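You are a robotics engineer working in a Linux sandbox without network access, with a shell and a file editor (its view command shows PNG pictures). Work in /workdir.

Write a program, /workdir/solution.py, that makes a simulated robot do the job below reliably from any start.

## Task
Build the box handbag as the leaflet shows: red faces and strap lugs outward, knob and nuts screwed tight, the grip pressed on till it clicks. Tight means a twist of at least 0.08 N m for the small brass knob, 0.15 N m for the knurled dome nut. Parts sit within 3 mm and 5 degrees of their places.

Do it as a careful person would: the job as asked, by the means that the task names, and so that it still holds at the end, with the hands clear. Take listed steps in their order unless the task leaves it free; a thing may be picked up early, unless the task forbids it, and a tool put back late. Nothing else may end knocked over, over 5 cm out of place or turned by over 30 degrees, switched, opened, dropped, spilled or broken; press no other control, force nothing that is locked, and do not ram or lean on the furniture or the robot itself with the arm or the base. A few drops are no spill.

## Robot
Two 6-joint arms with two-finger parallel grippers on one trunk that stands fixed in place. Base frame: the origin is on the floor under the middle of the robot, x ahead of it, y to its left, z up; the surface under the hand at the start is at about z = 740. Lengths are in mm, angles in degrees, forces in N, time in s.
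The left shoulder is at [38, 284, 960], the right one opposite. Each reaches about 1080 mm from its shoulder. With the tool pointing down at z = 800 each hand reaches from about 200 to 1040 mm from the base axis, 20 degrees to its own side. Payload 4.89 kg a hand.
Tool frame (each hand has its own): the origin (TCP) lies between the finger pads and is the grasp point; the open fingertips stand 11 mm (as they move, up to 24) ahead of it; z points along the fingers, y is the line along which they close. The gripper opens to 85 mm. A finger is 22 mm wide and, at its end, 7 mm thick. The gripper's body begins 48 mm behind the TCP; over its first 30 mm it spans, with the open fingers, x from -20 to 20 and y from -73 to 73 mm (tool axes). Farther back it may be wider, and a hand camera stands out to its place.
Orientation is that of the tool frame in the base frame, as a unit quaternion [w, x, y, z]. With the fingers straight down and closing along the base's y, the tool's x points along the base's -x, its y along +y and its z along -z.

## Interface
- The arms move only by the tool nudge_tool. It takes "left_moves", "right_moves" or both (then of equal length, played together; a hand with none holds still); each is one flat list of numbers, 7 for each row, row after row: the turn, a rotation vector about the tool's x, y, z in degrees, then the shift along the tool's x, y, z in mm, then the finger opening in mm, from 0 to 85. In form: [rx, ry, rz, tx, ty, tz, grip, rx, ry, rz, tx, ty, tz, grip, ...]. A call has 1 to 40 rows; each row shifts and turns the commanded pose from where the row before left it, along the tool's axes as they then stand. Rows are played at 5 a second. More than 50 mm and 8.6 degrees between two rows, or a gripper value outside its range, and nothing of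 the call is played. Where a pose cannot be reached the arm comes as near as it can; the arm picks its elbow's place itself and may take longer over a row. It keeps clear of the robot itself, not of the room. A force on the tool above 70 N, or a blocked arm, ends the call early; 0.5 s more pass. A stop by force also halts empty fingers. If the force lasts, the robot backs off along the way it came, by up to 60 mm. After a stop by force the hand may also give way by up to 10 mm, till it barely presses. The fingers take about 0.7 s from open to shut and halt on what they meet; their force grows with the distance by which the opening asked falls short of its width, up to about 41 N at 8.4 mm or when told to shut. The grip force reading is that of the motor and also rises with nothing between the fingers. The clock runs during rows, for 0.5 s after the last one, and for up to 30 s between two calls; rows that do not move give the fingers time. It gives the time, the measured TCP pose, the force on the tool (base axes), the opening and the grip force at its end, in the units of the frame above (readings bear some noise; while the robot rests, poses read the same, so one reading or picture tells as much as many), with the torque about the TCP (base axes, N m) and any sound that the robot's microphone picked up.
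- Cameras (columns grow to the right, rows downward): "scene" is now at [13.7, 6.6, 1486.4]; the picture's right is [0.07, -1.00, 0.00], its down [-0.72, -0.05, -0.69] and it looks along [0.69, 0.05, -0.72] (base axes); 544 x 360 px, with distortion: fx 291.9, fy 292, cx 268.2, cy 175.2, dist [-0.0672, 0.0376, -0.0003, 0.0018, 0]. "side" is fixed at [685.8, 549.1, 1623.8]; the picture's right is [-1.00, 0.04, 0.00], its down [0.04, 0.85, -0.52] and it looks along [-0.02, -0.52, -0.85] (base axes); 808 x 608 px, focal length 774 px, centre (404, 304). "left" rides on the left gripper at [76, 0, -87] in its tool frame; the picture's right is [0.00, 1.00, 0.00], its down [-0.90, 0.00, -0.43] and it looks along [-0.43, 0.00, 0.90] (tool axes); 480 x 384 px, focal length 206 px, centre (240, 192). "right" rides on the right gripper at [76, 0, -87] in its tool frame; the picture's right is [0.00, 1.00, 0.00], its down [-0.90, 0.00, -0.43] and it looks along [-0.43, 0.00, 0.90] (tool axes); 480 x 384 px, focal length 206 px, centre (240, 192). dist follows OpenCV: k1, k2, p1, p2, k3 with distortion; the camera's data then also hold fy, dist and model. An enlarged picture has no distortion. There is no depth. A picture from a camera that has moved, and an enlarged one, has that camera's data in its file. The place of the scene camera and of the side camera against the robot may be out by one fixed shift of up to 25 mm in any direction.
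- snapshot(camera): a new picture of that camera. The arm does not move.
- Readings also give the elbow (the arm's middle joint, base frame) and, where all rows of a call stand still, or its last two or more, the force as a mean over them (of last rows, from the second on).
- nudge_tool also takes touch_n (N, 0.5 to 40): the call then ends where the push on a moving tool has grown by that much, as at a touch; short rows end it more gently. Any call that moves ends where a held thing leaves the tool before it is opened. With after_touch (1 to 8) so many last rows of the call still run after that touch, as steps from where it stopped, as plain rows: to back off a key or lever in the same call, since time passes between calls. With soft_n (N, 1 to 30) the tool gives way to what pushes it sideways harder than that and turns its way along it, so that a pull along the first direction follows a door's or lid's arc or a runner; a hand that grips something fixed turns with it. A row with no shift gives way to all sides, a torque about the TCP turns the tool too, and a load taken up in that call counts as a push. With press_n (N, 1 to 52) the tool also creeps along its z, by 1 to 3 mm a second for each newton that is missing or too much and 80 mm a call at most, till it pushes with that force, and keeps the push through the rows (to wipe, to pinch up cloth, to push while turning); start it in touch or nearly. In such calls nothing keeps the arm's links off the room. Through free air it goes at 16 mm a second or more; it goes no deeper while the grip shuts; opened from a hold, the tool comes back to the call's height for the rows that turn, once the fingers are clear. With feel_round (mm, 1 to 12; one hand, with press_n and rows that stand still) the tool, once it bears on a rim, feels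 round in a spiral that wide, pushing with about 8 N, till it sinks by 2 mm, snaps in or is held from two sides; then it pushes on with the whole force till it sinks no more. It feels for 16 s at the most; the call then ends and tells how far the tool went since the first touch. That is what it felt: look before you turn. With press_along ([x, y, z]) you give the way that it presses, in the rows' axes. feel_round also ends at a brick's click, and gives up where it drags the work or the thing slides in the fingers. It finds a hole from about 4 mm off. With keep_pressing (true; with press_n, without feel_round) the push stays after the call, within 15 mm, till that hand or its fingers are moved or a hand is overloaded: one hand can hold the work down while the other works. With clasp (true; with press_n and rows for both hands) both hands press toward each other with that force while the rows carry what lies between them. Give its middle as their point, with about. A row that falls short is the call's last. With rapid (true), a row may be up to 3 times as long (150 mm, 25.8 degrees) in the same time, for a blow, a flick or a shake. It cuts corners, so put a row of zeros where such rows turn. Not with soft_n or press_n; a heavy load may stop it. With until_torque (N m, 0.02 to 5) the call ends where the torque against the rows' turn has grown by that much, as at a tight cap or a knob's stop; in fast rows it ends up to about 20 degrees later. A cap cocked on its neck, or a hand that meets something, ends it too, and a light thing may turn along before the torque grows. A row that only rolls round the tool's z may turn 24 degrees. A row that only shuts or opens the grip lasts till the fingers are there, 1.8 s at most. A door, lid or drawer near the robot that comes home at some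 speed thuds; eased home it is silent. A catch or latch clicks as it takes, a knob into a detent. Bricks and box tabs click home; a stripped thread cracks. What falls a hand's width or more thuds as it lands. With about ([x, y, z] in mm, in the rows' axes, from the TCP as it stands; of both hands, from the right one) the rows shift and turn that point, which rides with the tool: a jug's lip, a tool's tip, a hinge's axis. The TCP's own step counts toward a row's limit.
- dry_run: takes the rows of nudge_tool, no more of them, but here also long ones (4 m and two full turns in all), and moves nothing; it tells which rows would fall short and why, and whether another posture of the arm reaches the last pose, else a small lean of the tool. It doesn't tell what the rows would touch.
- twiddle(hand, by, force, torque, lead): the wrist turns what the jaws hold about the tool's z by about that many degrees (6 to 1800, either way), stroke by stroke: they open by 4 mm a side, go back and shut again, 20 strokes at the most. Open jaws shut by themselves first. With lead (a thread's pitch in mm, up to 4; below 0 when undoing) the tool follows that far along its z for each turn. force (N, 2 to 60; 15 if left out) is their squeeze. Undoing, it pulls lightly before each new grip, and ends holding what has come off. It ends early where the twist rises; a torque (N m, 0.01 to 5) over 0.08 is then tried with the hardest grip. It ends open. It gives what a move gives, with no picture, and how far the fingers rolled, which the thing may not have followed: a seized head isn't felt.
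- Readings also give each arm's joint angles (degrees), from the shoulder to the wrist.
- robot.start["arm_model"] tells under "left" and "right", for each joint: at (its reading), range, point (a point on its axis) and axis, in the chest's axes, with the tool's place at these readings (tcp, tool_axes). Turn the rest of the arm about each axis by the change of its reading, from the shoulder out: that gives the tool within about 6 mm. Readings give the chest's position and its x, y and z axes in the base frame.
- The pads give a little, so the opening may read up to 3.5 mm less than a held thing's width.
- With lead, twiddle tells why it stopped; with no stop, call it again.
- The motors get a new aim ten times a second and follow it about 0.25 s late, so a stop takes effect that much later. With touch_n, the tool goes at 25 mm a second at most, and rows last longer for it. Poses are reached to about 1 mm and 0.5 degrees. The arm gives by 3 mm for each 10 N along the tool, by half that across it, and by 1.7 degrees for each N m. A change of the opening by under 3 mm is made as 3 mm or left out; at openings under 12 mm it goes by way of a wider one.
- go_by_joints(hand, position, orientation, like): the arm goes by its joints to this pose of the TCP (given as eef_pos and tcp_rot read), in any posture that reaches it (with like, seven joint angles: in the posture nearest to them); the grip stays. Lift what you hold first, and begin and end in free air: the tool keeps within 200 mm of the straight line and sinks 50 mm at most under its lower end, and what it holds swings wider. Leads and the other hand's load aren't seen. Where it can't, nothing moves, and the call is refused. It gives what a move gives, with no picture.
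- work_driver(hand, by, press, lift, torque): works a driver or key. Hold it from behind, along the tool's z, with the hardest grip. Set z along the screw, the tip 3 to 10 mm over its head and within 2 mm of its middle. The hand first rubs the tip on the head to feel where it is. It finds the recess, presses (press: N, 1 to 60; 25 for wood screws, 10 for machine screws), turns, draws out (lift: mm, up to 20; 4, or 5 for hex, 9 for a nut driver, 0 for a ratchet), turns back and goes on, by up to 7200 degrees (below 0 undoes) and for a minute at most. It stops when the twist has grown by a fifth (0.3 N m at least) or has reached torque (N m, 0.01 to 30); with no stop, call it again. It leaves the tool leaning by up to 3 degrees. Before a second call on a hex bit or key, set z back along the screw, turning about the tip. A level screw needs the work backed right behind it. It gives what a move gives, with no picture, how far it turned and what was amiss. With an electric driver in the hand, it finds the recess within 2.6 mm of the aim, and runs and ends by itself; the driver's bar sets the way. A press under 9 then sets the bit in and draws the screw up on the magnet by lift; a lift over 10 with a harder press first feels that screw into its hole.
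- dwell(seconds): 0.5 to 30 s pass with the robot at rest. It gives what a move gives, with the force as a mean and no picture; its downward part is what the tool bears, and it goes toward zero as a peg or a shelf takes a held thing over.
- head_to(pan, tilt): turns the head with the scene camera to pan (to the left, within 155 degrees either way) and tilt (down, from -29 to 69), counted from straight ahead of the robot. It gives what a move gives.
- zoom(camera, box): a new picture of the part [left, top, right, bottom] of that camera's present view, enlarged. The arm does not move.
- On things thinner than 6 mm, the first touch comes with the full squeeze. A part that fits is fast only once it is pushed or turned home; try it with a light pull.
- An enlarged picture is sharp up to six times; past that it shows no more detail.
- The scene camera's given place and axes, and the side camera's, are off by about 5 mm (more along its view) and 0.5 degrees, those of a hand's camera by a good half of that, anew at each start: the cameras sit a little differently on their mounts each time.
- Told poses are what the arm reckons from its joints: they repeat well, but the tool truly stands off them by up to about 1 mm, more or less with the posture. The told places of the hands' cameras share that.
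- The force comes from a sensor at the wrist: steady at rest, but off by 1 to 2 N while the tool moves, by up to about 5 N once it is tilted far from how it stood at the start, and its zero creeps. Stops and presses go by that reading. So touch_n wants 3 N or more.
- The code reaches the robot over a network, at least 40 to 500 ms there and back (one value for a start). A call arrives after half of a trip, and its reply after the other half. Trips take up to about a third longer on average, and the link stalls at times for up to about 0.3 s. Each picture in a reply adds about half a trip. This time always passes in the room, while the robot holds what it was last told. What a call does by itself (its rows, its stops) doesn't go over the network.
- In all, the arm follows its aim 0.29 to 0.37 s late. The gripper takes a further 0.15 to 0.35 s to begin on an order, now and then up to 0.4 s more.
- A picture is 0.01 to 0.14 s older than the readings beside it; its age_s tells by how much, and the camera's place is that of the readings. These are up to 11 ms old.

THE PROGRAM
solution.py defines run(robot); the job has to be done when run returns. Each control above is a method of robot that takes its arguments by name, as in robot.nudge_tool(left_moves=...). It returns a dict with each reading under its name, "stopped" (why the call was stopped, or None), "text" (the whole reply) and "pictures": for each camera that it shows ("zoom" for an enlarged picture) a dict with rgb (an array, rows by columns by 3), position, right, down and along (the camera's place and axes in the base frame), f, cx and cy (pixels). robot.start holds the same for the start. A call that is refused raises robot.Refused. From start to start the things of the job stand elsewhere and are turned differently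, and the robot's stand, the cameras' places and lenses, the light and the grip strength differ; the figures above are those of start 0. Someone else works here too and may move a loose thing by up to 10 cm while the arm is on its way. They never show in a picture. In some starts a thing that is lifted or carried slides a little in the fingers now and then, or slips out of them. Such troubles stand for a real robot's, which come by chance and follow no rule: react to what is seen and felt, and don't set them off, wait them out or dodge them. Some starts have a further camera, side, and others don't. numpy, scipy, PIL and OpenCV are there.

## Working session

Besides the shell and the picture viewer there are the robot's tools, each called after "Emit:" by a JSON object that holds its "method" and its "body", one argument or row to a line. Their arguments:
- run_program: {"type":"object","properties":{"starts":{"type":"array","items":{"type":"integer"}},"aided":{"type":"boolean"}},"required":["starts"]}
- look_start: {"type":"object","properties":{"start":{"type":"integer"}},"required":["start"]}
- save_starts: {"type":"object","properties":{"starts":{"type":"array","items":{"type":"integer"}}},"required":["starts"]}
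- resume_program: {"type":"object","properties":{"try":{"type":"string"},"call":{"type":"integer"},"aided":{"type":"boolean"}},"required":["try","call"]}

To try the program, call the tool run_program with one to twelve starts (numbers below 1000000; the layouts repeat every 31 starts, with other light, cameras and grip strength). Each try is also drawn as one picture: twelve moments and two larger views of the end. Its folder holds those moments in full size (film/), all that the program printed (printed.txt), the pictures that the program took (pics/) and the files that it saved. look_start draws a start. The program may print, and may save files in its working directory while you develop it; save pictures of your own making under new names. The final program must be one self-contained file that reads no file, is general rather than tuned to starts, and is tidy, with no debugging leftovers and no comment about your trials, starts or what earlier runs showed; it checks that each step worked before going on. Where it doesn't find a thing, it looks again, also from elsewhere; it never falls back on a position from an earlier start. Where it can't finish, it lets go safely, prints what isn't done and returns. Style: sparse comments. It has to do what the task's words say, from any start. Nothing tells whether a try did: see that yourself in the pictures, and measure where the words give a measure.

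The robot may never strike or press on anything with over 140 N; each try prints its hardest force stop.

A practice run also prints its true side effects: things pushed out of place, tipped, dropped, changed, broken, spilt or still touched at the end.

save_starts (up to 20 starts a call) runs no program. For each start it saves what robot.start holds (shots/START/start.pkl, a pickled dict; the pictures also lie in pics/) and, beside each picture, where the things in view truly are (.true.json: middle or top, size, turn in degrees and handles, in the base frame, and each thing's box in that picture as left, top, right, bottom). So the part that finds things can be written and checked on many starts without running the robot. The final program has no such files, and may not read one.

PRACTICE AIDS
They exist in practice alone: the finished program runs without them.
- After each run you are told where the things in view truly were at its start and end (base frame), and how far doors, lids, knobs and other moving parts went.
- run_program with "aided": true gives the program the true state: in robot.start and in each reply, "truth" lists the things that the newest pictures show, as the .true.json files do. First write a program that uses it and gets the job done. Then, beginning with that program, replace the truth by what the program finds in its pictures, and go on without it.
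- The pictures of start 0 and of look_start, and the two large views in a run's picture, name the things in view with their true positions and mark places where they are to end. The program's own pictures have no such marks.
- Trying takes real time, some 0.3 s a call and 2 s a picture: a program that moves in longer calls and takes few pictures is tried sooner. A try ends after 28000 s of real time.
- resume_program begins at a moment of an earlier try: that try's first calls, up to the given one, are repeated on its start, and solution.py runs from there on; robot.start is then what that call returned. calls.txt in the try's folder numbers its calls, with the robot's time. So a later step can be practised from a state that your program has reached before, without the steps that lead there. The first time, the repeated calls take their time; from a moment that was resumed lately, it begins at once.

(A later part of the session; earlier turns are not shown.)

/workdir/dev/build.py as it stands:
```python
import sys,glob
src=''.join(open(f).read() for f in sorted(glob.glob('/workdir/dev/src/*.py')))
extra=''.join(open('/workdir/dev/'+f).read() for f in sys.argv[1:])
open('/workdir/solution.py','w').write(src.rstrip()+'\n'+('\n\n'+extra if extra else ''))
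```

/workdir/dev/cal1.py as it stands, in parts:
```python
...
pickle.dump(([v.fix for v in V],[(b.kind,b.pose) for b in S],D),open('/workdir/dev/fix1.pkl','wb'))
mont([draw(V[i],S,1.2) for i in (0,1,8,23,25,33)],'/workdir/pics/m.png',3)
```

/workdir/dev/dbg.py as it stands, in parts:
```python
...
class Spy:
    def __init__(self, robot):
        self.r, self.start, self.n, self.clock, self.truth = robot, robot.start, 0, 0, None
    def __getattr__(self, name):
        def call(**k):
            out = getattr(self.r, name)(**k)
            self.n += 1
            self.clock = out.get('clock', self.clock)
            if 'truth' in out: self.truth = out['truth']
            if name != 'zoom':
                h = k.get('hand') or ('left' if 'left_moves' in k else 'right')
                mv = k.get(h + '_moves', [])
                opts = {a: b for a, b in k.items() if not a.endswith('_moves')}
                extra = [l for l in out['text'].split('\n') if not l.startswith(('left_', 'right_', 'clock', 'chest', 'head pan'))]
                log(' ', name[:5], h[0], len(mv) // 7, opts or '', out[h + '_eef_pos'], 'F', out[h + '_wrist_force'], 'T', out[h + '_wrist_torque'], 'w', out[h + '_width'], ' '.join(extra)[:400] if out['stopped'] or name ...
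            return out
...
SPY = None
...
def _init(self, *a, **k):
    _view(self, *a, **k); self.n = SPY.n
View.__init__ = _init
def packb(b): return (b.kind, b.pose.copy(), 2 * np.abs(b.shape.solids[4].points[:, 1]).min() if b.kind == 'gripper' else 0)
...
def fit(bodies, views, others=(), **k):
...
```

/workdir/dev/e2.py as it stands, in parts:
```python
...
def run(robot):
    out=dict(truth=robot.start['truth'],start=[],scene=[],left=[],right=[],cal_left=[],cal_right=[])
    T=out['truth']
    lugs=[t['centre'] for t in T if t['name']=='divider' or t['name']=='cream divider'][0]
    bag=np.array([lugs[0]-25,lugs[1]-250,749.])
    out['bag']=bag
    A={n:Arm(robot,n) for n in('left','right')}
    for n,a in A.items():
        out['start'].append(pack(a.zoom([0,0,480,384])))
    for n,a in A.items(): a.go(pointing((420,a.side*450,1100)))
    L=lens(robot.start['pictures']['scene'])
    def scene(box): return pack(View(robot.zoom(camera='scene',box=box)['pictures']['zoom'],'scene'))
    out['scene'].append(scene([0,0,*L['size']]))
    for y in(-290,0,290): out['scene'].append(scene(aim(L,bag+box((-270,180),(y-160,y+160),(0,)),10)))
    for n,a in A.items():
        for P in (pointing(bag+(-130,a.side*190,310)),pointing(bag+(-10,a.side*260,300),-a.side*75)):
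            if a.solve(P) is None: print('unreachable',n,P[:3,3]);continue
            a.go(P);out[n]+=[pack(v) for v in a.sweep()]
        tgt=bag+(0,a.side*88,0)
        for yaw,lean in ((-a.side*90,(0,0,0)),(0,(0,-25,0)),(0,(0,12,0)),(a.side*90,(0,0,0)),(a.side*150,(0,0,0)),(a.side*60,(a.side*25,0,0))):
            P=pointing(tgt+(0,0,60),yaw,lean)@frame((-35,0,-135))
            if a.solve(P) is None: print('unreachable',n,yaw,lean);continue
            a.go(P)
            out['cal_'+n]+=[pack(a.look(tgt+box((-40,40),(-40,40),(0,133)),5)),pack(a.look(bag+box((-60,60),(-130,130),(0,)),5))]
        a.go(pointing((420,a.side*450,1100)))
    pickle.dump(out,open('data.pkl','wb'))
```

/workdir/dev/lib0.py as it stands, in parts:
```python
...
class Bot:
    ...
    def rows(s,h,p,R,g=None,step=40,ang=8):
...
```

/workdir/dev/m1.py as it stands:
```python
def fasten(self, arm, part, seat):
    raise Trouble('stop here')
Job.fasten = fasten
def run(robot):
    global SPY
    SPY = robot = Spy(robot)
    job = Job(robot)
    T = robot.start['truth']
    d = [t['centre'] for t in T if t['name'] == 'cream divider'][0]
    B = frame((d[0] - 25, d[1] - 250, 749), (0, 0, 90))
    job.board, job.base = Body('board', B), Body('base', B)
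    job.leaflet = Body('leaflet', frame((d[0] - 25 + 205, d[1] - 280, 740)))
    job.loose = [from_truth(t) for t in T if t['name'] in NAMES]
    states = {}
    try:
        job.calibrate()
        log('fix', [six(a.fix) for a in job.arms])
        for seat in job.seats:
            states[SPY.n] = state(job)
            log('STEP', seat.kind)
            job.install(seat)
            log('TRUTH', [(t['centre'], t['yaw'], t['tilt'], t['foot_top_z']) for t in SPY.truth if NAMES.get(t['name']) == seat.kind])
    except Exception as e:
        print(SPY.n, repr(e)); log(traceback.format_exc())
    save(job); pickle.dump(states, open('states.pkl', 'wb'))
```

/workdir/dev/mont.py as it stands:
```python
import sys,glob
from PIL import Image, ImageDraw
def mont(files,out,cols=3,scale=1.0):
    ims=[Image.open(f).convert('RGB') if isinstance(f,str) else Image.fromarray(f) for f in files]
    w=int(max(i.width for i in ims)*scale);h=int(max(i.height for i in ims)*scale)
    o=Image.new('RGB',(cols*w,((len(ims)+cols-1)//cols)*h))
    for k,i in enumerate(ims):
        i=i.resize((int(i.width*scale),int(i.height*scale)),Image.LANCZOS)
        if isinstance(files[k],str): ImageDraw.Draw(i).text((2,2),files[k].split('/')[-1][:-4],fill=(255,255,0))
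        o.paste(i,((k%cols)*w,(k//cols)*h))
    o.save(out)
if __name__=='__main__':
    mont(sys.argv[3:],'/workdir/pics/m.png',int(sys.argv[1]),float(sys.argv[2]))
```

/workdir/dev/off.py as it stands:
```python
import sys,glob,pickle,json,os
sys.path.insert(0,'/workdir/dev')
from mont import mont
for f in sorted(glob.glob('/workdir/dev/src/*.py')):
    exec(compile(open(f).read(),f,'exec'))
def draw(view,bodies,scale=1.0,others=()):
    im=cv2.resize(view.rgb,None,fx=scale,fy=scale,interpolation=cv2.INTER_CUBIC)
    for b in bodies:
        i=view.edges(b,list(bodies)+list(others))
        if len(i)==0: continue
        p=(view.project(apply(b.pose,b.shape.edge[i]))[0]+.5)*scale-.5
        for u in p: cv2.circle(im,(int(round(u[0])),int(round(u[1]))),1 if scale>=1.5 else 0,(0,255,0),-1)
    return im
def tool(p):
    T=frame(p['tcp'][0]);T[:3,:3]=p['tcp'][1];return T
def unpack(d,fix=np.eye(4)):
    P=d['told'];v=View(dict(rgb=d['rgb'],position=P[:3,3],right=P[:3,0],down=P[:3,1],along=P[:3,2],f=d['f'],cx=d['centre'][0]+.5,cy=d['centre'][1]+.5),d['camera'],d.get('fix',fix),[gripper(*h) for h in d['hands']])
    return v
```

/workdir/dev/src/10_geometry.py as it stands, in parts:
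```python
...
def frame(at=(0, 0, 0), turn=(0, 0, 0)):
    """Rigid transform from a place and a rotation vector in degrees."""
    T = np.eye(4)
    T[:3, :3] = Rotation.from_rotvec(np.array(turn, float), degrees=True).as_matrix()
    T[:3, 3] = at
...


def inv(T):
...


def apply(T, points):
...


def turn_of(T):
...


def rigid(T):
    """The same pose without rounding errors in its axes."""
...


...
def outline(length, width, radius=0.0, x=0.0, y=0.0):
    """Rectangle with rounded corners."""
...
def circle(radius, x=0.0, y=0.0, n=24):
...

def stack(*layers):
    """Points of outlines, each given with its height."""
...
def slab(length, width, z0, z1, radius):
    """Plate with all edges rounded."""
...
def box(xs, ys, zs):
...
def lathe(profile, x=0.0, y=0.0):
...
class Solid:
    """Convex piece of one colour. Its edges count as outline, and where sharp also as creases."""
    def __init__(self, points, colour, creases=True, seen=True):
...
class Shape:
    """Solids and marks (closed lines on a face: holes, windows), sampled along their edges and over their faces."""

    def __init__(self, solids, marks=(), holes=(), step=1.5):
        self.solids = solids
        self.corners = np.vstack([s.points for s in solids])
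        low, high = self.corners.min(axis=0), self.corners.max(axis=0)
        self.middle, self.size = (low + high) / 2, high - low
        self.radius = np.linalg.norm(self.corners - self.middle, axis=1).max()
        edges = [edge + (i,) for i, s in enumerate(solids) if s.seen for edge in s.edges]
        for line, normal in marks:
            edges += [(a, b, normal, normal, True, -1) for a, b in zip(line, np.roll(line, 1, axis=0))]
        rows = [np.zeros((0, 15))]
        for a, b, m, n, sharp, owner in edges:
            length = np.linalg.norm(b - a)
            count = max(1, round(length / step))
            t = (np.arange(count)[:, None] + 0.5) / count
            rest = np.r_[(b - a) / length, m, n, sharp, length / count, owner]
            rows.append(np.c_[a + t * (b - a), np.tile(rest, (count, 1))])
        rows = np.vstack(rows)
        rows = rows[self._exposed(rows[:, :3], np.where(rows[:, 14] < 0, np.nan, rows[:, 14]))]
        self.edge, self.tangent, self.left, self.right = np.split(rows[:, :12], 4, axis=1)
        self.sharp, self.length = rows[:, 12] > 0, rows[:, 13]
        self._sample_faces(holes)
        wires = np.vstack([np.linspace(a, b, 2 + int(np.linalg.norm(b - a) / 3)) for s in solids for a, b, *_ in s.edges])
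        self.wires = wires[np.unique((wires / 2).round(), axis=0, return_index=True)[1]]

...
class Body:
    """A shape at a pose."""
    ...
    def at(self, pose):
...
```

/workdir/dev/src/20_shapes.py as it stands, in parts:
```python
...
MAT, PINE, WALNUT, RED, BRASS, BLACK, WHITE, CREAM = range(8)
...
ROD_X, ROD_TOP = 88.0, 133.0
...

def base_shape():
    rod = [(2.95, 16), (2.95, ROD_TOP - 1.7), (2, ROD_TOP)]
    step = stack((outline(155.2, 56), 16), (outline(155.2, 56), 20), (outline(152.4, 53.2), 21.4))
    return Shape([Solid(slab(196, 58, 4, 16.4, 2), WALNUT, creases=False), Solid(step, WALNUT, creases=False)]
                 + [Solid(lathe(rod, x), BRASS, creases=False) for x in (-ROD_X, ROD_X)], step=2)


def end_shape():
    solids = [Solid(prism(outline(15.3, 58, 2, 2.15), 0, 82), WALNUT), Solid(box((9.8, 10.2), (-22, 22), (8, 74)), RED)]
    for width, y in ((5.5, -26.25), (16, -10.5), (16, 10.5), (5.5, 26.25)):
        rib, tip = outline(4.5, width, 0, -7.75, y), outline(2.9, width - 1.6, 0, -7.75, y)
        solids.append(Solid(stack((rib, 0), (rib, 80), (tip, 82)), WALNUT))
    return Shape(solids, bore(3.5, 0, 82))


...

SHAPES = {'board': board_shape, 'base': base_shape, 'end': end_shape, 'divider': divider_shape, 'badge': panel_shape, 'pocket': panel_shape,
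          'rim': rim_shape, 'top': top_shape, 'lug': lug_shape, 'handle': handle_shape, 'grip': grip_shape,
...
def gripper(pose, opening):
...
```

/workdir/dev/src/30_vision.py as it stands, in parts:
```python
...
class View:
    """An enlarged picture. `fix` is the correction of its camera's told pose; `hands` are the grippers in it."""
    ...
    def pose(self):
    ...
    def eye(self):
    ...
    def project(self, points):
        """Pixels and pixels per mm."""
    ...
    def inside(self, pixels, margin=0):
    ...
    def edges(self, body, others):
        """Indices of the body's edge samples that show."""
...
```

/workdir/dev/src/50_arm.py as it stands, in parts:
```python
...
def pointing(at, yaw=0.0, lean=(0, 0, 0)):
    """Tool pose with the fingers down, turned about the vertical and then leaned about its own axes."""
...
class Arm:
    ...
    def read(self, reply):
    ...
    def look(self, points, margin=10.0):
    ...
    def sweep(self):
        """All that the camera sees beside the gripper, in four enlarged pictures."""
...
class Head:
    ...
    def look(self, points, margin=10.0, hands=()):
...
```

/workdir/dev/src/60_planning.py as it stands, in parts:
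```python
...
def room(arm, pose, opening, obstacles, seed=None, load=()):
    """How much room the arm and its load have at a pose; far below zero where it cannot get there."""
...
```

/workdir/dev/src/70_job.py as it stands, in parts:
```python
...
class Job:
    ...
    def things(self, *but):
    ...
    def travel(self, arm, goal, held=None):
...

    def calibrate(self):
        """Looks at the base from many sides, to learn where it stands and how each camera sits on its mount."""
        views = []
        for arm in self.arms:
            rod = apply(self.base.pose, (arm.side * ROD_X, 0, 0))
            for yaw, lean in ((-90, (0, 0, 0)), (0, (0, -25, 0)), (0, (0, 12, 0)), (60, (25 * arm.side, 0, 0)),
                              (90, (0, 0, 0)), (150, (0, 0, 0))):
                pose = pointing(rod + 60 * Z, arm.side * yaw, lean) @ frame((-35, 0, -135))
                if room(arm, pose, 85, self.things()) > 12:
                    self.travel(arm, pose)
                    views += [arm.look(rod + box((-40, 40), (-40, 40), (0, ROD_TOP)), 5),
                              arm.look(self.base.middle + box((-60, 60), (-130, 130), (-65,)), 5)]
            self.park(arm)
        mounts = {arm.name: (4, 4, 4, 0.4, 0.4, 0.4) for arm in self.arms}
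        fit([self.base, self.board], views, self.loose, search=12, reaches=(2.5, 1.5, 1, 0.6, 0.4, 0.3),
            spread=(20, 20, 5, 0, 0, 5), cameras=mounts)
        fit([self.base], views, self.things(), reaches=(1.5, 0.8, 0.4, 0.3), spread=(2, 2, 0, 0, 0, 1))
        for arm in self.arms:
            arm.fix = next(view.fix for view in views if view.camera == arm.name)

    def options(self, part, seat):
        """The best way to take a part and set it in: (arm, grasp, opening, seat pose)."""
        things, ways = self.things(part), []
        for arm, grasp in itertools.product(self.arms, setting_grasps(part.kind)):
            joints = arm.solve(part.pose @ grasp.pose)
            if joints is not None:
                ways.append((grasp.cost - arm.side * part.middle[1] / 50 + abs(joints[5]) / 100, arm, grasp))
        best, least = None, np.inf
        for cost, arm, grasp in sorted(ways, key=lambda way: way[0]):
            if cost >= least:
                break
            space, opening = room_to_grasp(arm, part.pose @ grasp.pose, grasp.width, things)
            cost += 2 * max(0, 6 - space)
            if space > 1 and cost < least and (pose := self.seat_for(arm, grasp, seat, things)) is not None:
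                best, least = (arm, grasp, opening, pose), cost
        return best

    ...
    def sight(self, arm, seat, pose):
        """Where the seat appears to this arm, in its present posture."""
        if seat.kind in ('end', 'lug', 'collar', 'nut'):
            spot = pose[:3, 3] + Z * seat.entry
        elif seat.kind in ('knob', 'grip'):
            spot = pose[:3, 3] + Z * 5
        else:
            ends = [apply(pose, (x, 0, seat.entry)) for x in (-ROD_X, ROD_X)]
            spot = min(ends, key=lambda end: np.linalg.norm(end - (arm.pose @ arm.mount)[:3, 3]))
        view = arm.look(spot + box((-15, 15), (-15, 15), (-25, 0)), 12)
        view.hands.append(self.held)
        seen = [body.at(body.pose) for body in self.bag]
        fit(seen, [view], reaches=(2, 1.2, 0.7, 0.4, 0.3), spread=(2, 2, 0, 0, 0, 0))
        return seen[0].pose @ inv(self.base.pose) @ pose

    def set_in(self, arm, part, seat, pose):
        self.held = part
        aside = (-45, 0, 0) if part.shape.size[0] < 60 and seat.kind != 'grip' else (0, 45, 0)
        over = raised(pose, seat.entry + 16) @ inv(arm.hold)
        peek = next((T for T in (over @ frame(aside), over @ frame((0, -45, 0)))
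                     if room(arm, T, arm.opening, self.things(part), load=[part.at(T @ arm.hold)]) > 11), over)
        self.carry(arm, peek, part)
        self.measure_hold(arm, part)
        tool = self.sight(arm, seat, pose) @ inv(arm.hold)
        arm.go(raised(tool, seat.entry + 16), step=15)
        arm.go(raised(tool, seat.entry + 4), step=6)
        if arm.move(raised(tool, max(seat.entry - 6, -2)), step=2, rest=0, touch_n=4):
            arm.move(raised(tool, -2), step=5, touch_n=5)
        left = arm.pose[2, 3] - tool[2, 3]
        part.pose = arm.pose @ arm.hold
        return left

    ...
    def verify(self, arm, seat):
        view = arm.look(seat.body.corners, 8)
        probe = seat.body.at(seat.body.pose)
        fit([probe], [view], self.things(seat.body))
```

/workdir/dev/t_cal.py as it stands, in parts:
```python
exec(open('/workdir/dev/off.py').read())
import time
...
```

```bash
cd /workdir && cat runs/009_start10/log.txt | cut -c1-260 | tail -32
cat >> dev/off.py <<'E'
np.set_printoptions(suppress=True,precision=2,linewidth=170)
def six(T): return np.r_[T[:3, 3], turn_of(T)]
def unb(b): return gripper(b[1],b[2]) if b[0]=='gripper' else Body(b[0],b[1].copy())
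def loadv(run,d):
    P=d['told'];fs=glob.glob(f'{run}/pics/{d["n"]:03d}_zoom.png')
    rgb=cv2.imread(fs[0])[...,::-1].copy()
    v=View(dict(rgb=rgb,position=P[:3,3],right=P[:3,0],down=P[:3,1],along=P[:3,2],f=d['f'],cx=d['centre'][0]+.5,cy=d['centre'][1]+.5),d['camera'],d['fix'],[unb(h) for h in d['hands']])
    v.n=d['n'];return v
def rundir(r): return r if '/' in r else glob.glob(f'/workdir/runs/{r}*')[0]
def fits(r): return pickle.load(open(rundir(r)+'/fits.pkl','rb'))
def replay(r,i):
    f=fits(r)[i]
    return [unb(b) for b in f['before']],[loadv(rundir(r),v) for v in f['views']],[unb(b) for b in f['others']],f
E
cat > dev/show.py <<'E'
exec(open('/workdir/dev/off.py').read())
r=sys.argv[1];ims=[]
for i in sys.argv[2:]:
    B,V,O,f=replay(r,int(i))
    B=[unb(b) for b in f['after']]
    for v,x in list(zip(V,f['fixes']))[:4]:
        v.fix=x;im=draw(v,B,1.0,O);cv2.putText(im,f'{i} {f["who"]} {f["agree"]:.2f}',(4,14),0,.5,(255,255,0));ims.append(im)
mont(ims,'/workdir/pics/m.png',3,1.0)
E
ls runs/009_start10/pics | tail -8
```

```text
[28 38]   nudge r 7  [682.0, -87.2, 933.1] F [0.4, -0.5, -0.1] T [0.07, 0.08, 0.0] w 85.3 
[31 41]   nudge r 12  [587.5, -146.6, 932.2] F [-0.1, 1.2, -1.2] T [-0.14, -0.07, -0.06] w 85.3 
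[34 44]   nudge r 8  [619.8, -123.2, 943.6] F [0.0, -0.2, -0.3] T [0.04, 0.02, 0.01] w 85.3 
[37 47]   nudge r 10  [590.4, -105.2, 944.4] F [0.3, -0.1, 0.0] T [0.03, 0.07, 0.02] w 85.3 
[40 52]   nudge r 23  [378.6, -470.5, 1099.5] F [0.1, 0.8, -0.3] T [-0.1, 0.03, 0.02] w 85.3 
[40 52] FIT0 calibrate base 0.71 moved [ 0.09 -0.35  1.02  0.    0.   -0.13] mid [620.09  -0.35 818.52] 4.6s
[40 52] FIT1 calibrate base 0.69 moved [-0.58  0.06  0.    0.    0.   -0.  ] mid [619.5   -0.29 818.52] 1.0s
[40 52] fix [array([-0.22, -1.18, -4.08, -0.22, -0.11, -0.07]), array([-1.17, -0.23,  4.  ,  0.34, -0.09,  0.51])]
[40 52] STEP end
[41 62]   nudge l 16  [657.5, 56.0, 938.9] F [0.1, 0.8, -0.2] T [-0.12, 0.0, 0.01] w 85.3 
[43 64]   nudge l 5  [599.3, 132.5, 892.3] F [0.7, 0.2, 0.1] T [-0.01, 0.09, 0.0] w 85.3 
[44 64] FIT2 inspect end 0.91 moved [ 1.04 -1.29  0.57  0.01 -0.02 -0.43] mid [602.04 131.71 790.57] 0.3s
[45 66]   nudge l 3  [599.4, 132.4, 892.3] F [0.7, -0.2, 0.0] T [0.03, 0.09, -0.01] w 74.5 
[46 67]   nudge l 3  [601.5, 132.1, 858.0] F [-0.2, 0.2, 0.4] T [-0.02, -0.03, 0.01] w 74.5 
[47 70]   nudge l 9 {'touch_n': 5} [602.2, 131.6, 827.5] F [-0.2, 0.1, 0.9] T [-0.01, -0.02, 0.01] w 74.5 
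[48 72]   nudge l 3  [602.2, 131.6, 827.6] F [0.2, 0.6, 0.9] T [-0.09, -0.04, 0.0] w 58.1 
[49 72] FIT3 measure_hold end 0.84 moved [-0.53 -0.07 -0.62  0.93 -0.21 -0.04] mid [602.87 131.83 790.98] 0.0s
[50 73]   nudge l 5  [602.9, 131.4, 857.8] F [-0.2, 0.0, -1.2] T [0.0, -0.02, 0.0] w 58.1 
[51 76]   nudge l 10  [619.9, 42.8, 976.5] F [0.4, 0.4, -0.2] T [-0.05, 0.05, 0.01] w 58.1 
[52 76] FIT4 measure_hold end 0.89 moved [ 0.03  0.04 -0.04  0.1  -0.03  0.08] mid [620.84  43.23 939.84] 0.1s
[53 76] FIT5 sight base 0.63 moved [-0.57  0.3   0.    0.    0.   -0.  ] mid [618.94   0.02 818.52] 0.0s
[54 78]   nudge l 5  [618.1, 87.3, 976.5] F [0.0, 0.1, -0.5] T [-0.01, -0.01, -0.01] w 58.1 
[55 80]   nudge l 4  [619.4, 88.8, 964.4] F [-0.7, 0.5, -0.4] T [-0.07, -0.1, 0.0] w 58.1 
[56 81]   nudge l 5 {'touch_n': 4} [619.5, 88.5, 960.1] F [0.3, 0.2, 0.9] T [-0.05, 0.11, 0.0] w 58.1 left joints allow a turn about the tool's z of: [100.0, -240.0] stopped in row 5 (left hand): the force on the tool changed by as much as was asked; the comma
[56 81] Traceback (most recent call last):
  File "solution.py", line 1068, in run
    job.install(seat)
    ~~~~~~~~~~~^^^^^^
  File "solution.py", line 979, in install
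    raise Trouble(f'the {seat.kind} did not go in')
<run_path>.Trouble: the end did not go in

053_zoom.json
053_zoom.png
059_zoom.json
059_zoom.png
063_zoom.json
063_zoom.png
064_zoom.json
064_zoom.png
```

```bash
cd /workdir && python3 - <<'E'
p='dev/dbg.py';s=open(p).read()
s=s.replace("self.n += 1\n","self.n += 1\n            self.z += name == 'zoom'\n").replace("self.r, self.start, self.n,","self.z, self.r, self.start, self.n,").replace("= robot, robot.start, 0, 0, None","= 0, robot, robot.start, 0, 0, None")
s=s.replace("self.n = SPY.n\n","self.n = SPY.z\n").replace("'chest', 'head pan'","'chest', 'head pan', 'left joints', 'right joints'")
open(p,'w').write(s)
p='dev/off.py';s=open(p).read()
s=s.replace('''fs=glob.glob(f'{run}/pics/{d["n"]:03d}_zoom.png')''','''fs=sorted(glob.glob(f'{run}/pics/*_zoom.png'),key=lambda f:int(f.split('/')[-1].split('_')[0]))[d['n']-1:]''')
open(p,'w').write(s)
import pickle
calls=[l.split() for l in open('runs/009_start10/calls.txt')]
z={};k=0
for c in calls:
    k+=c[-1]=='zoom'
    if c[0].isdigit(): z[int(c[0])]=k
F=pickle.load(open('runs/009_start10/fits.pkl','rb'))
for f in F:
    for v in f['views']: v['n']=z[v['n']]
pickle.dump(F,open('runs/009_start10/fits.pkl','wb'))
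E
python3 dev/show.py 009 2 3 4 5; grep -c . runs/009_start10/log.txt; grep "stopped in" runs/009_start10/log.txt | cut -c200-
```

```text
42
 force on the tool changed by as much as was asked; the commanded pose now lies on the row's line, as far along as the tool got
```

View /workdir/pics/m.png

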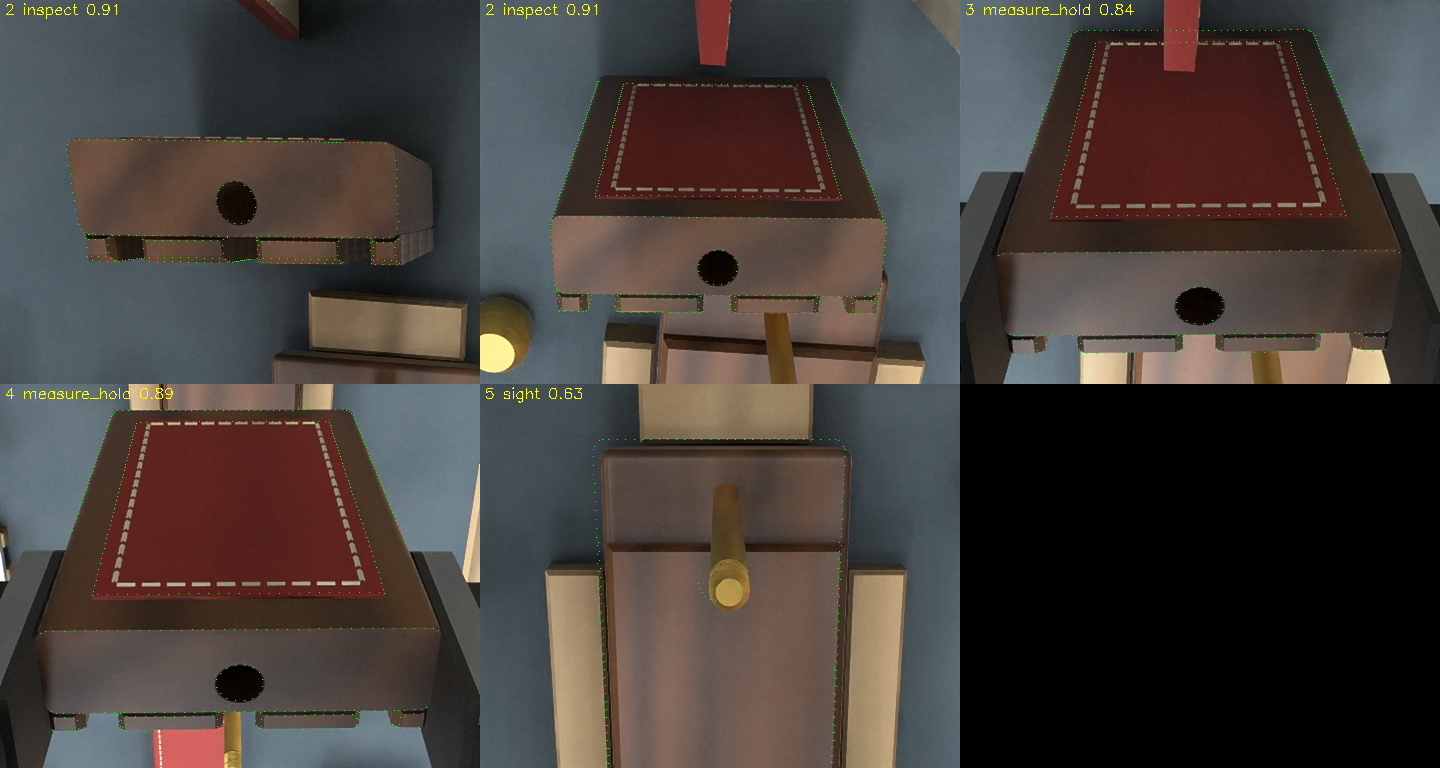

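```bash
cd /workdir && cat > /tmp/a.py <<'E'
exec(open('/workdir/dev/off.py').read())
B,V,O,f=replay('009',0)
B=[unb(b) for b in f['after']]
for v,x in zip(V,f['fixes']): v.fix=x
ims=[draw(v,B,1.0,O) for v in V[0:12:2]]
mont(ims,'/workdir/pics/m.png',3,1.0)
print(len(V))
E
python3 /tmp/a.py
```

```text
24
```

View /workdir/pics/m.png

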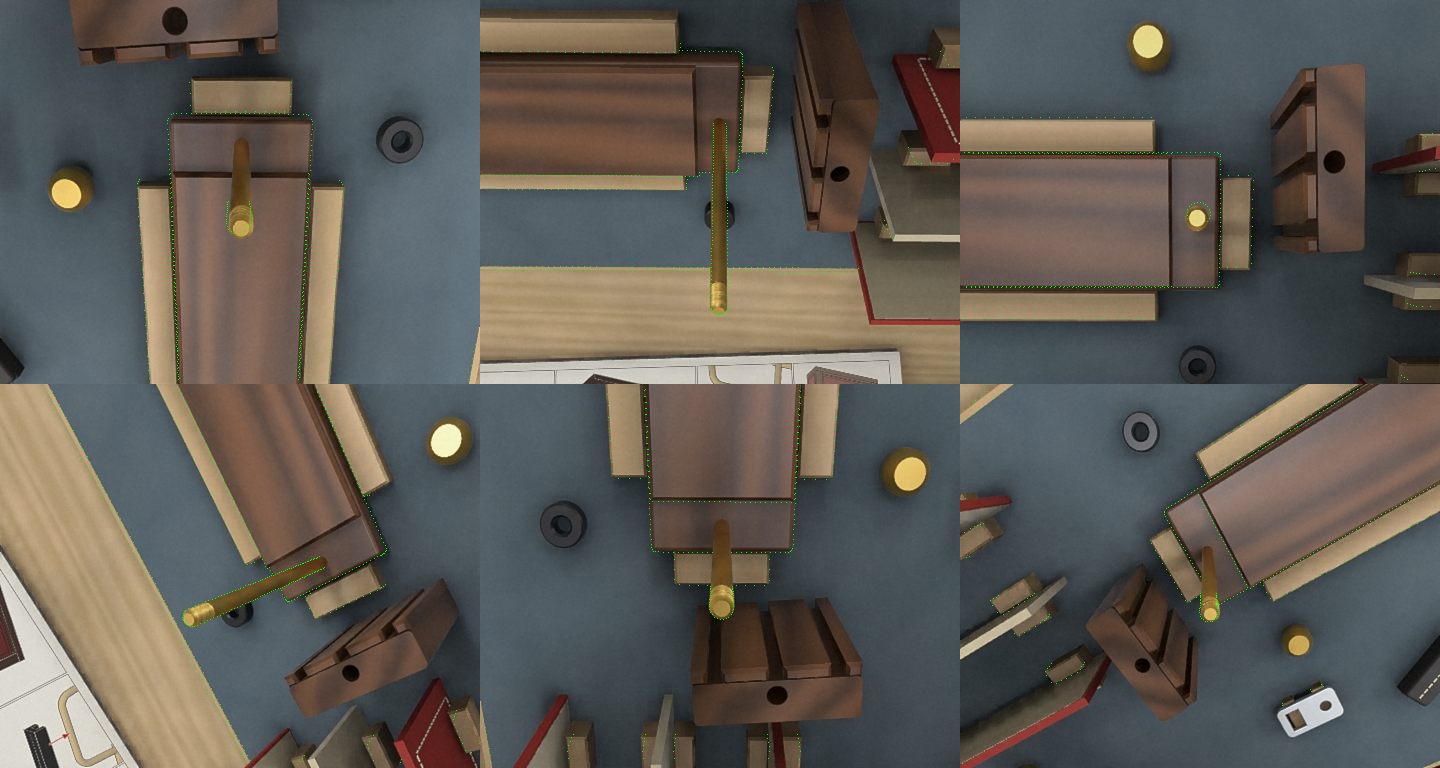

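```bash
cd /workdir && cat > /tmp/a.py <<'E'
exec(open('/workdir/dev/off.py').read())
from scipy.optimize import least_squares
B,V,O,f=replay('009',0)
base=unb(f['after'][0])
for v,x in zip(V,f['fixes']): v.fix=x
tip=Shape([Solid(lathe([(2.95,-8),(2.95,-1.7),(2,0)]),BRASS,creases=False)],[(stack((circle(2),0.0)),Z)],step=.4)
ims=[];obs=[]
for v in V:
    for k,s in enumerate((1,-1)):
        b=Body('tip',base.pose@frame((s*88,0,133)),tip)
        px,sc=v.project(b.pose[:3,3])
        if not v.inside(px,25) or len(v.edges(b,[]))<20 or sc<2: continue
        ax=v.pose.copy();ax[:3,3]=b.middle
        a=fit([b],[v],search=4,reaches=(.8,.5,.3),spread=(5,5,0,0,0,0),axes=ax)
        px=v.project(b.pose[:3,3])[0]
        obs.append((v,k,px,a))
        im=draw(v,[b],4.0);c=((px+.5)*4).astype(int);im=np.pad(im,((100,100),(100,100),(0,0)))[c[1]:c[1]+200,c[0]:c[0]+200].copy();cv2.putText(im,f'{a:.2f} {sc:.1f}',(4,14),0,.5,(255,255,0));ims.append(im)
mont(ims,'/workdir/pics/m.png',7,1.0)
for h in('left','right'):
    ob=[o for o in obs if o[0].camera==h]
    def res(p):
        r=[]
        for v,k,px,a in ob:
            v.fix=frame(p[:3],p[3:6]);q,sc=v.project(apply(frame(p[6:9],(0,0,90+p[9])),((1-2*k)*88,0,0)));r+=list((q-px)/sc)
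        return np.r_[r,p[:6]/(4,4,4,.4,.4,.4)*.1,p[9]*.1]
    r=least_squares(res,[0]*6+[620,0,882,0],loss='soft_l1',f_scale=.2)
    print(h,r.x,'\n',r.fun)
E
python3 /tmp/a.py
```

```text
left [ -2.44  -1.56  -6.97  -0.42   0.58   0.11 620.06  -0.86 882.58  -0.44] 
 [ 0.03  0.09 -0.07  0.2   0.02 -0.11  0.15  3.   -0.01  0.01  0.07 -0.05  0.   -0.05  0.15 -0.11  0.04 -0.06 -0.23 -0.09 -0.13 -0.03 -0.07  0.02 -0.06 -0.04 -0.17 -0.1
  0.14  0.03 -0.04]
right [ -0.66  -4.62   9.86  -0.51  -0.12   0.5  620.35   0.07 880.1    0.  ] 
 [-0.16  0.01 -0.14 -0.08 -0.01 -0.28  0.12  2.73  0.05 -0.06  0.09 -0.1  -0.07  0.02 -0.03  0.06  0.03 -0.11  0.    0.11  0.08  0.09 -0.02 -0.12  0.25 -0.13 -0.03  0.13
  0.  ]
```

View /workdir/pics/m.png

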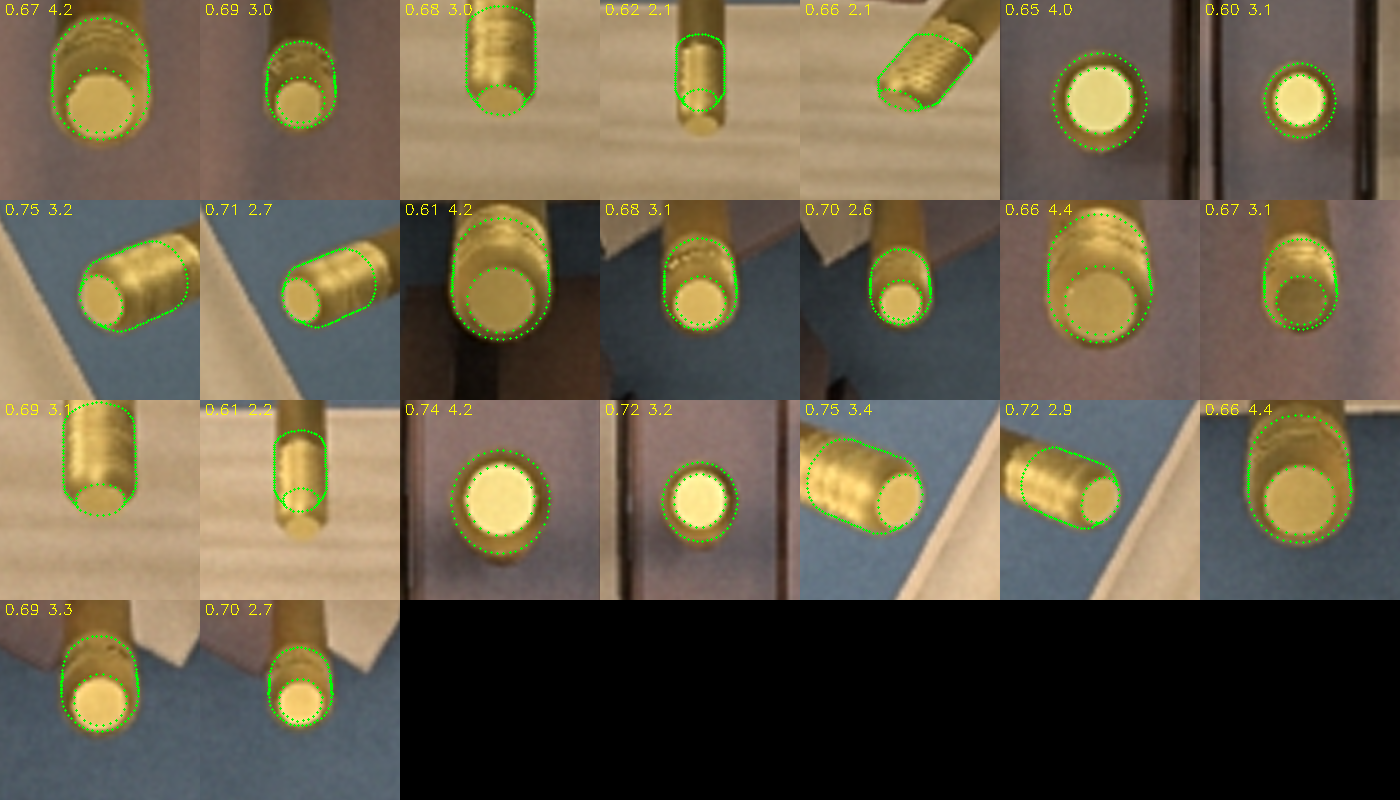

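```bash
cd /workdir && python3 - <<'E'
p='dev/src/10_geometry.py';s=open(p).read()
s=s.replace("def __init__(self, solids, marks=(), holes=(), step=1.5):","def __init__(self, solids, marks=(), holes=(), step=1.5, weight=1.0):")
s=s.replace("rows[:, 12] > 0, rows[:, 13]","rows[:, 12] > 0, rows[:, 13] * weight")
open(p,'w').write(s)
p='dev/src/20_shapes.py';s=open(p).read()
a=s.index("def base_shape");b=s.index("def end_shape")
s=s[:a]+'''def base_shape():
    step = stack((outline(155.2, 56), 16), (outline(155.2, 56), 20), (outline(152.4, 53.2), 21.4))
    return Shape([Solid(slab(196, 58, 4, 16.4, 2), WALNUT, seen=False), Solid(step, WALNUT, seen=False)]
                 + [Solid(lathe([(2.95, 16), (2.95, ROD_TOP - 2)], x), BRASS, creases=False) for x in (-ROD_X, ROD_X)], step=2)


def tips_shape():
    """The ends of the two rods: the sharpest marks of where the bag stands."""
    cone = [(3, ROD_TOP - 3), (3, ROD_TOP - 1.7), (2, ROD_TOP)]
    return Shape([Solid(lathe(cone, x), BRASS, creases=False) for x in (-ROD_X, ROD_X)],
                 [(stack((circle(2, x), ROD_TOP)), Z) for x in (-ROD_X, ROD_X)], step=0.5, weight=12)


'''+s[b:]
s=s.replace("'base': base_shape,","'base': base_shape, 'tips': tips_shape,")
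open(p,'w').write(s)
E
cat > /tmp/a.py <<'E'
exec(open('/workdir/dev/off.py').read())
def data():
    B,V,O,f=replay('009',0); yield '10',V,O,np.array([620,0,749.])
    for s in(0,4,13):
        d=pickle.load(open(f'/workdir/runs/008_start{s}/data.pkl','rb'))
        yield s,[unpack(x) for x in d['cal_left']+d['cal_right']],[],d['bag']
for name,VV,O,bag in data():
  for h in('left','right'):
    for k in range(2):
        V=[v for v in VV if v.camera==h]
        for v in V:v.fix=np.eye(4)
        off=np.random.default_rng(k).normal(size=3)*(4,4,0)
        S=[Body(n,frame(bag+off,(0,0,90+off[0]/8))) for n in('board','base','tips')]
        cam={h:(4,4,4,.4,.4,.4)}
        s=fit(S[:2],V,O,search=12,reaches=(2.5,1.5,1),spread=(20,20,0,0,0,5),cameras=cam)
        f1=six(V[0].fix)
        s=fit(S,V,O,search=3,reaches=(1,.6,.4,.3),spread=(20,20,0,0,0,5),cameras=cam)
        a=fit(S[2:],V,O,reaches=(.3,),spread=(0,)*6)
        print(name,h,round(s,2),round(a,2),f1,six(V[0].fix),'tool',(inv(np.eye(4))[:3,:3]@V[0].fix[:3,3])@np.array([[0,1,0],[-.9,0,-.43],[-.43,0,.9]]),'board',S[0].pose[:3,3]-bag,turn_of(S[0].pose)[2:]-90)
    if name=='10' and h=='left': mont([draw(v,S,1.0,O) for v in V[0:12:2]],'/workdir/pics/m.png',3,1.0)
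E
python3 /tmp/a.py
```

```text
10 left 0.79 0.75 [-1.05 -2.19 -3.76 -0.31  0.11 -0.3 ] [-0.82 -2.07 -3.86 -0.29  0.05 -0.3 ] tool [ 3.52 -0.82 -2.58] board [ 0.92 -1.2  -0.  ] [0.1]
10 left 0.66 0.29 [-1.06 -2.19 -3.76 -0.31  0.11 -0.3 ] [-0.89 -2.21 -3.66 -0.3   0.07 -0.29] tool [ 3.56 -0.89 -2.34] board [ 0.83 -0.96 -0.  ] [0.16]
10 right 0.79 0.72 [-1.11 -0.9   4.61  0.34  0.    0.16] [-0.55 -0.78  4.6   0.38 -0.21  0.5 ] tool [-1.27 -0.55  4.47] board [ 0.3   0.33 -0.  ] [-0.22]
10 right 0.66 0.29 [-1.11 -0.9   4.61  0.34  0.    0.16] [-1.77 -0.71  4.85  0.39  0.16  0.09] tool [-1.45 -1.77  4.67] board [-0.44 -0.03 -0.  ] [0.39]
0 left 0.71 0.56 [ 1.85 -4.22  2.43 -0.25  0.19  0.04] [ 1.59 -3.57  2.58 -0.12  0.22  0.13] tool [2.1  1.59 3.86] board [ 0.25  0.89 -0.  ] [-0.08]
0 left 0.64 0.28 [ 1.85 -4.21  2.43 -0.25  0.19  0.05] [ 1.87 -4.4   2.52 -0.27  0.21 -0.02] tool [2.88 1.87 4.16] board [ 0.44  0.54 -0.  ] [0.08]
0 right 0.78 0.69 [-1.23 -2.36 -3.08  0.24  0.14 -0.03] [-1.07 -2.01 -2.8   0.33  0.06  0.13] tool [ 3.02 -1.07 -1.66] board [0.3  0.15 0.  ] [-0.23]
0 right 0.65 0.27 [-1.23 -2.36 -3.08  0.24  0.14 -0.03] [-1.42 -2.35 -2.93  0.26  0.2  -0.07] tool [ 3.37 -1.42 -1.63] board [ 0.02 -0.01 -0.  ] [0.09]
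4 left 0.78 0.76 [ 2.43 -0.12 -0.86 -0.3   0.13 -0.44] [ 2.3   0.55 -0.84 -0.16  0.14 -0.39] tool [-0.13  2.3  -1.  ] board [-0.03 -0.57 -0.  ] [0.17]
4 left 0.63 0.26 [ 2.43 -0.12 -0.86 -0.3   0.13 -0.44] [ 2.85  0.04 -0.7  -0.25  0.05 -0.42] tool [ 0.26  2.85 -0.64] board [ 0.03 -0.44 -0.  ] [0.12]
4 right 0.77 0.73 [-2.55 -0.66  0.03  0.16  0.41  0.01] [-2.25 -0.28  0.06  0.26  0.29  0.21] tool [ 0.23 -2.25  0.18] board [0.03 0.23 0.  ] [-0.23]
4 right 0.66 0.32 [-2.55 -0.66  0.03  0.16  0.41  0.01] [-2.64 -0.51  0.13  0.19  0.44 -0.03] tool [ 0.41 -2.64  0.34] board [-0.28 -0.02 -0.  ] [0.18]
13 left 0.67 0.49 [-0.8   1.88 -3.9   0.01 -0.03 -0.09] [-1.21  2.08 -3.88  0.05  0.1  -0.21] tool [-0.2  -1.21 -4.38] board [-0.57 -0.83  0.  ] [0.16]
13 left 0.6 0.22 [-0.8   1.88 -3.9   0.01 -0.03 -0.09] [-0.78  2.16 -3.81  0.07 -0.03 -0.1 ] tool [-0.31 -0.78 -4.36] board [-0.76 -0.77 -0.  ] [-0.03]
13 right 0.77 0.73 [-1.14  1.52 -3.33 -0.06  0.31 -0.19] [-0.13  1.47 -3.21 -0.05  0.01  0.07] tool [ 0.06 -0.13 -3.52] board [ 0.13 -0.53  0.  ] [-0.36]
13 right 0.63 0.27 [-1.13  1.51 -3.34 -0.06  0.3  -0.18] [-1.35  1.47 -3.21 -0.06  0.35 -0.2 ] tool [ 0.06 -1.35 -3.52] board [-0.37 -0.61 -0.  ] [0.12]
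```

```bash
cd /workdir && python3 - <<'E'
p='dev/src/70_job.py';s=open(p).read()
a=s.index("    def calibrate");b=s.index("    def options")
s=s[:a]+'''    def calibrate(self, arm):
        """Looks at a rod from many sides, to learn how the hand's camera sits on its mount and where the bag stands."""
        views, rod = [], apply(self.base.pose, (arm.side * ROD_X, 0, 0))
        for yaw, lean in ((-90, (0, 0, 0)), (0, (0, -25, 0)), (0, (0, 12, 0)), (60, (25 * arm.side, 0, 0)),
                          (90, (0, 0, 0)), (150, (0, 0, 0))):
            pose = pointing(rod + 60 * Z, arm.side * yaw, lean) @ frame((-35, 0, -135))
            if room(arm, pose, 85, self.things()) > 12:
                self.travel(arm, pose)
                views += [arm.look(rod + box((-40, 40), (-40, 40), (0, ROD_TOP)), 5),
                          arm.look(apply(self.base.pose, box((-130, 130), (-60, 60), (0,))), 5)]
        views += self.overview(arm)
        marks = [Body(kind, self.base.pose) for kind in ('board', 'base', 'tips')]
        options = dict(spread=(20, 20, 0, 0, 0, 3), cameras={arm.name: (4, 4, 4, 0.4, 0.4, 0.4)})
        fit(marks[:2], views, self.loose, search=12, reaches=(2.5, 1.5, 1), **options)
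        marks[2].pose = marks[0].pose
        fit(marks, views, self.loose, search=3, reaches=(1, 0.6, 0.4, 0.3), **options)
        arm.fix = views[0].fix
        return marks[0].pose, views

    def overview(self, arm):
        """Pictures of the arm's side of the table."""
        views = []
        for x, y, yaw in ((-130, 190, 0), (-10, 280, -75), (-100, 330, 60)):
            pose = pointing(self.base.pose[:3, 3] + (x, arm.side * y, 300), arm.side * yaw)
            if room(arm, pose, 85, self.things()) > 12:
                self.travel(arm, pose)
                views += arm.sweep()
        return views

'''+s[b:]
a=s.index("        seen = [body.at");b=s.index("    def set_in")
s=s[:a]+'''        guide = {'divider': 'end', 'badge': 'end', 'pocket': 'end', 'top': 'rim', 'knob': 'top', 'grip': 'handle'}.get(seat.kind)
        seen = [b.at(b.pose) for b in self.bag if b.kind == guide] or [Body(kind, self.base.pose) for kind in ('tips', 'base')]
        before = seen[0].pose
        fit(seen, [view], [b for b in self.bag if b.kind != guide][1:], search=3, reaches=(1.2, 0.7, 0.4, 0.3), spread=(2, 2, 0, 0, 0, 0))
        return seen[0].pose @ inv(before) @ pose

'''+s[b:]
s=s.replace('''        fit([probe], [view], self.things(seat.body))
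''','''        fit([probe], [view], self.things(seat.body), reaches=(2, 1.2, 0.7, 0.4), spread=(2, 2, 0, 0, 0, 2))
''')
open(p,'w').write(s)
p='dev/m1.py';s=open(p).read()
s=s.replace("        job.calibrate()\n","        poses = [job.calibrate(a)[0] for a in job.arms]\n        job.board.pose = job.base.pose = rigid(sum(poses) / 2)\n")
open(p,'w').write(s)
E
python3 dev/build.py dbg.py m1.py
```

```text
(no output)
```

Emit:
{"method": "run_program", "body": {
  "starts": [10,13],
  "aided": true
}}

```text
start 10: the program ran to its end; ended at 109 s after 87 calls; force stops 0; side effects: bb end0 is still touched; picture: runs/010_start10/film.png
truly, at the start (base frame, mm): walnut bag end middle [601.0, 133.0, 790.0], turned 94.0 degrees; walnut bag end middle [458.0, 203.0, 790.0], turned -90.0 degrees; badge leather panel middle [595.0, 250.0, 787.0], turned -90.0 degrees; cream divider middle [645.0, 250.0, 783.0], turned -90.0 degrees; pocket leather panel middle [697.0, 250.0, 787.0], turned 90.0 degrees; walnut bag rim middle [682.0, -329.0, 761.0], turned 79.0 degrees; leather bag top middle [600.0, -250.0, 758.0], turned -90.0 degrees; strap lug middle [500.0, 81.0, 759.0], turned 90.0 degrees; black collar middle [426.0, -94.0, 754.0], turned 168.0 degrees; strap lug middle [500.0, -81.0, 759.0], turned -90.0 degrees; black collar middle [686.0, 89.0, 754.0], turned 92.0 degrees; brass bag handle middle [474.0, -269.0, 779.0], turned -36.0 degrees; small brass knob middle [547.0, 68.0, 757.0], turned 152.0 degrees; black leather grip middle [491.0, -3.0, 757.0], turned 120.0 degrees; knurled dome nut middle [545.0, 274.0, 758.0], turned -8.0 degrees; knurled dome nut middle [397.0, 19.0, 749.0], turned 96.0 degrees
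truly, at the end (base frame, mm): walnut bag end middle [621.0, 89.0, 923.0], turned 91.0 degrees; walnut bag end middle [458.0, 203.0, 790.0], turned -90.0 degrees; badge leather panel middle [595.0, 250.0, 787.0], turned -90.0 degrees; cream divider middle [645.0, 250.0, 783.0], turned -90.0 degrees; pocket leather panel middle [697.0, 250.0, 787.0], turned 90.0 degrees; walnut bag rim middle [682.0, -329.0, 761.0], turned 79.0 degrees; leather bag top middle [600.0, -250.0, 758.0], turned -90.0 degrees; strap lug middle [500.0, 81.0, 759.0], turned 90.0 degrees; black collar middle [426.0, -94.0, 754.0], turned 168.0 degrees; strap lug middle [500.0, -81.0, 759.0], turned -90.0 degrees; black collar middle [686.0, 89.0, 754.0], turned 92.0 degrees; brass bag handle middle [474.0, -269.0, 779.0], turned -36.0 degrees; small brass knob middle [547.0, 68.0, 757.0], turned 152.0 degrees; black leather grip middle [491.0, -3.0, 757.0], turned 120.0 degrees; knurled dome nut middle [545.0, 274.0, 758.0], turned -8.0 degrees; knurled dome nut middle [397.0, 19.0, 749.0], turned 96.0 degrees
87 Trouble('the end did not go in')

start 13: the program ran to its end; ended at 126 s after 83 calls; force stops 0; side effects: bb end1 is still touched; picture: runs/010_start13/film.png
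truly, at the start (base frame, mm): walnut bag end middle [683.0, 287.0, 790.0], turned -92.0 degrees; walnut bag end middle [887.0, 73.0, 790.0], turned -110.0 degrees; badge leather panel middle [745.0, 300.0, 787.0], turned -90.0 degrees; cream divider middle [795.0, 300.0, 783.0], turned -90.0 degrees; pocket leather panel middle [847.0, 300.0, 787.0], turned 90.0 degrees; walnut bag rim middle [840.0, -200.0, 761.0], turned -90.0 degrees; leather bag top middle [750.0, -200.0, 758.0], turned -90.0 degrees; strap lug middle [650.0, 131.0, 759.0], turned 90.0 degrees; black collar middle [642.0, -113.0, 754.0], turned -45.0 degrees; strap lug middle [650.0, -31.0, 759.0], turned -90.0 degrees; black collar middle [554.0, 176.0, 750.0], turned 102.0 degrees; brass bag handle middle [628.0, -249.0, 779.0], turned 103.0 degrees; small brass knob middle [703.0, -37.0, 757.0], turned -154.0 degrees; black leather grip middle [602.0, 120.0, 757.0], turned -67.0 degrees; knurled dome nut middle [920.0, 203.0, 750.0], turned -89.0 degrees; knurled dome nut middle [582.0, -59.0, 758.0], turned -7.0 degrees
truly, at the end (base frame, mm): walnut bag end middle [683.0, 287.0, 790.0], turned -92.0 degrees; walnut bag end middle [769.0, 138.0, 912.0], turned 90.0 degrees; badge leather panel middle [745.0, 300.0, 787.0], turned -90.0 degrees; cream divider middle [795.0, 300.0, 783.0], turned -90.0 degrees; pocket leather panel middle [847.0, 300.0, 787.0], turned 90.0 degrees; walnut bag rim middle [840.0, -200.0, 761.0], turned -90.0 degrees; leather bag top middle [750.0, -200.0, 758.0], turned -90.0 degrees; strap lug middle [650.0, 131.0, 759.0], turned 90.0 degrees; black collar middle [642.0, -113.0, 754.0], turned -45.0 degrees; strap lug middle [650.0, -31.0, 759.0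], turned -90.0 degrees; black collar middle [554.0, 176.0, 750.0], turned 102.0 degrees; brass bag handle middle [628.0, -249.0, 779.0], turned 103.0 degrees; small brass knob middle [703.0, -37.0, 757.0], turned -154.0 degrees; black leather grip middle [602.0, 120.0, 757.0], turned -67.0 degrees; knurled dome nut middle [920.0, 203.0, 750.0], turned -89.0 degrees; knurled dome nut middle [582.0, -59.0, 758.0], turned -7.0 degrees
83 Trouble('the end did not go in')
```

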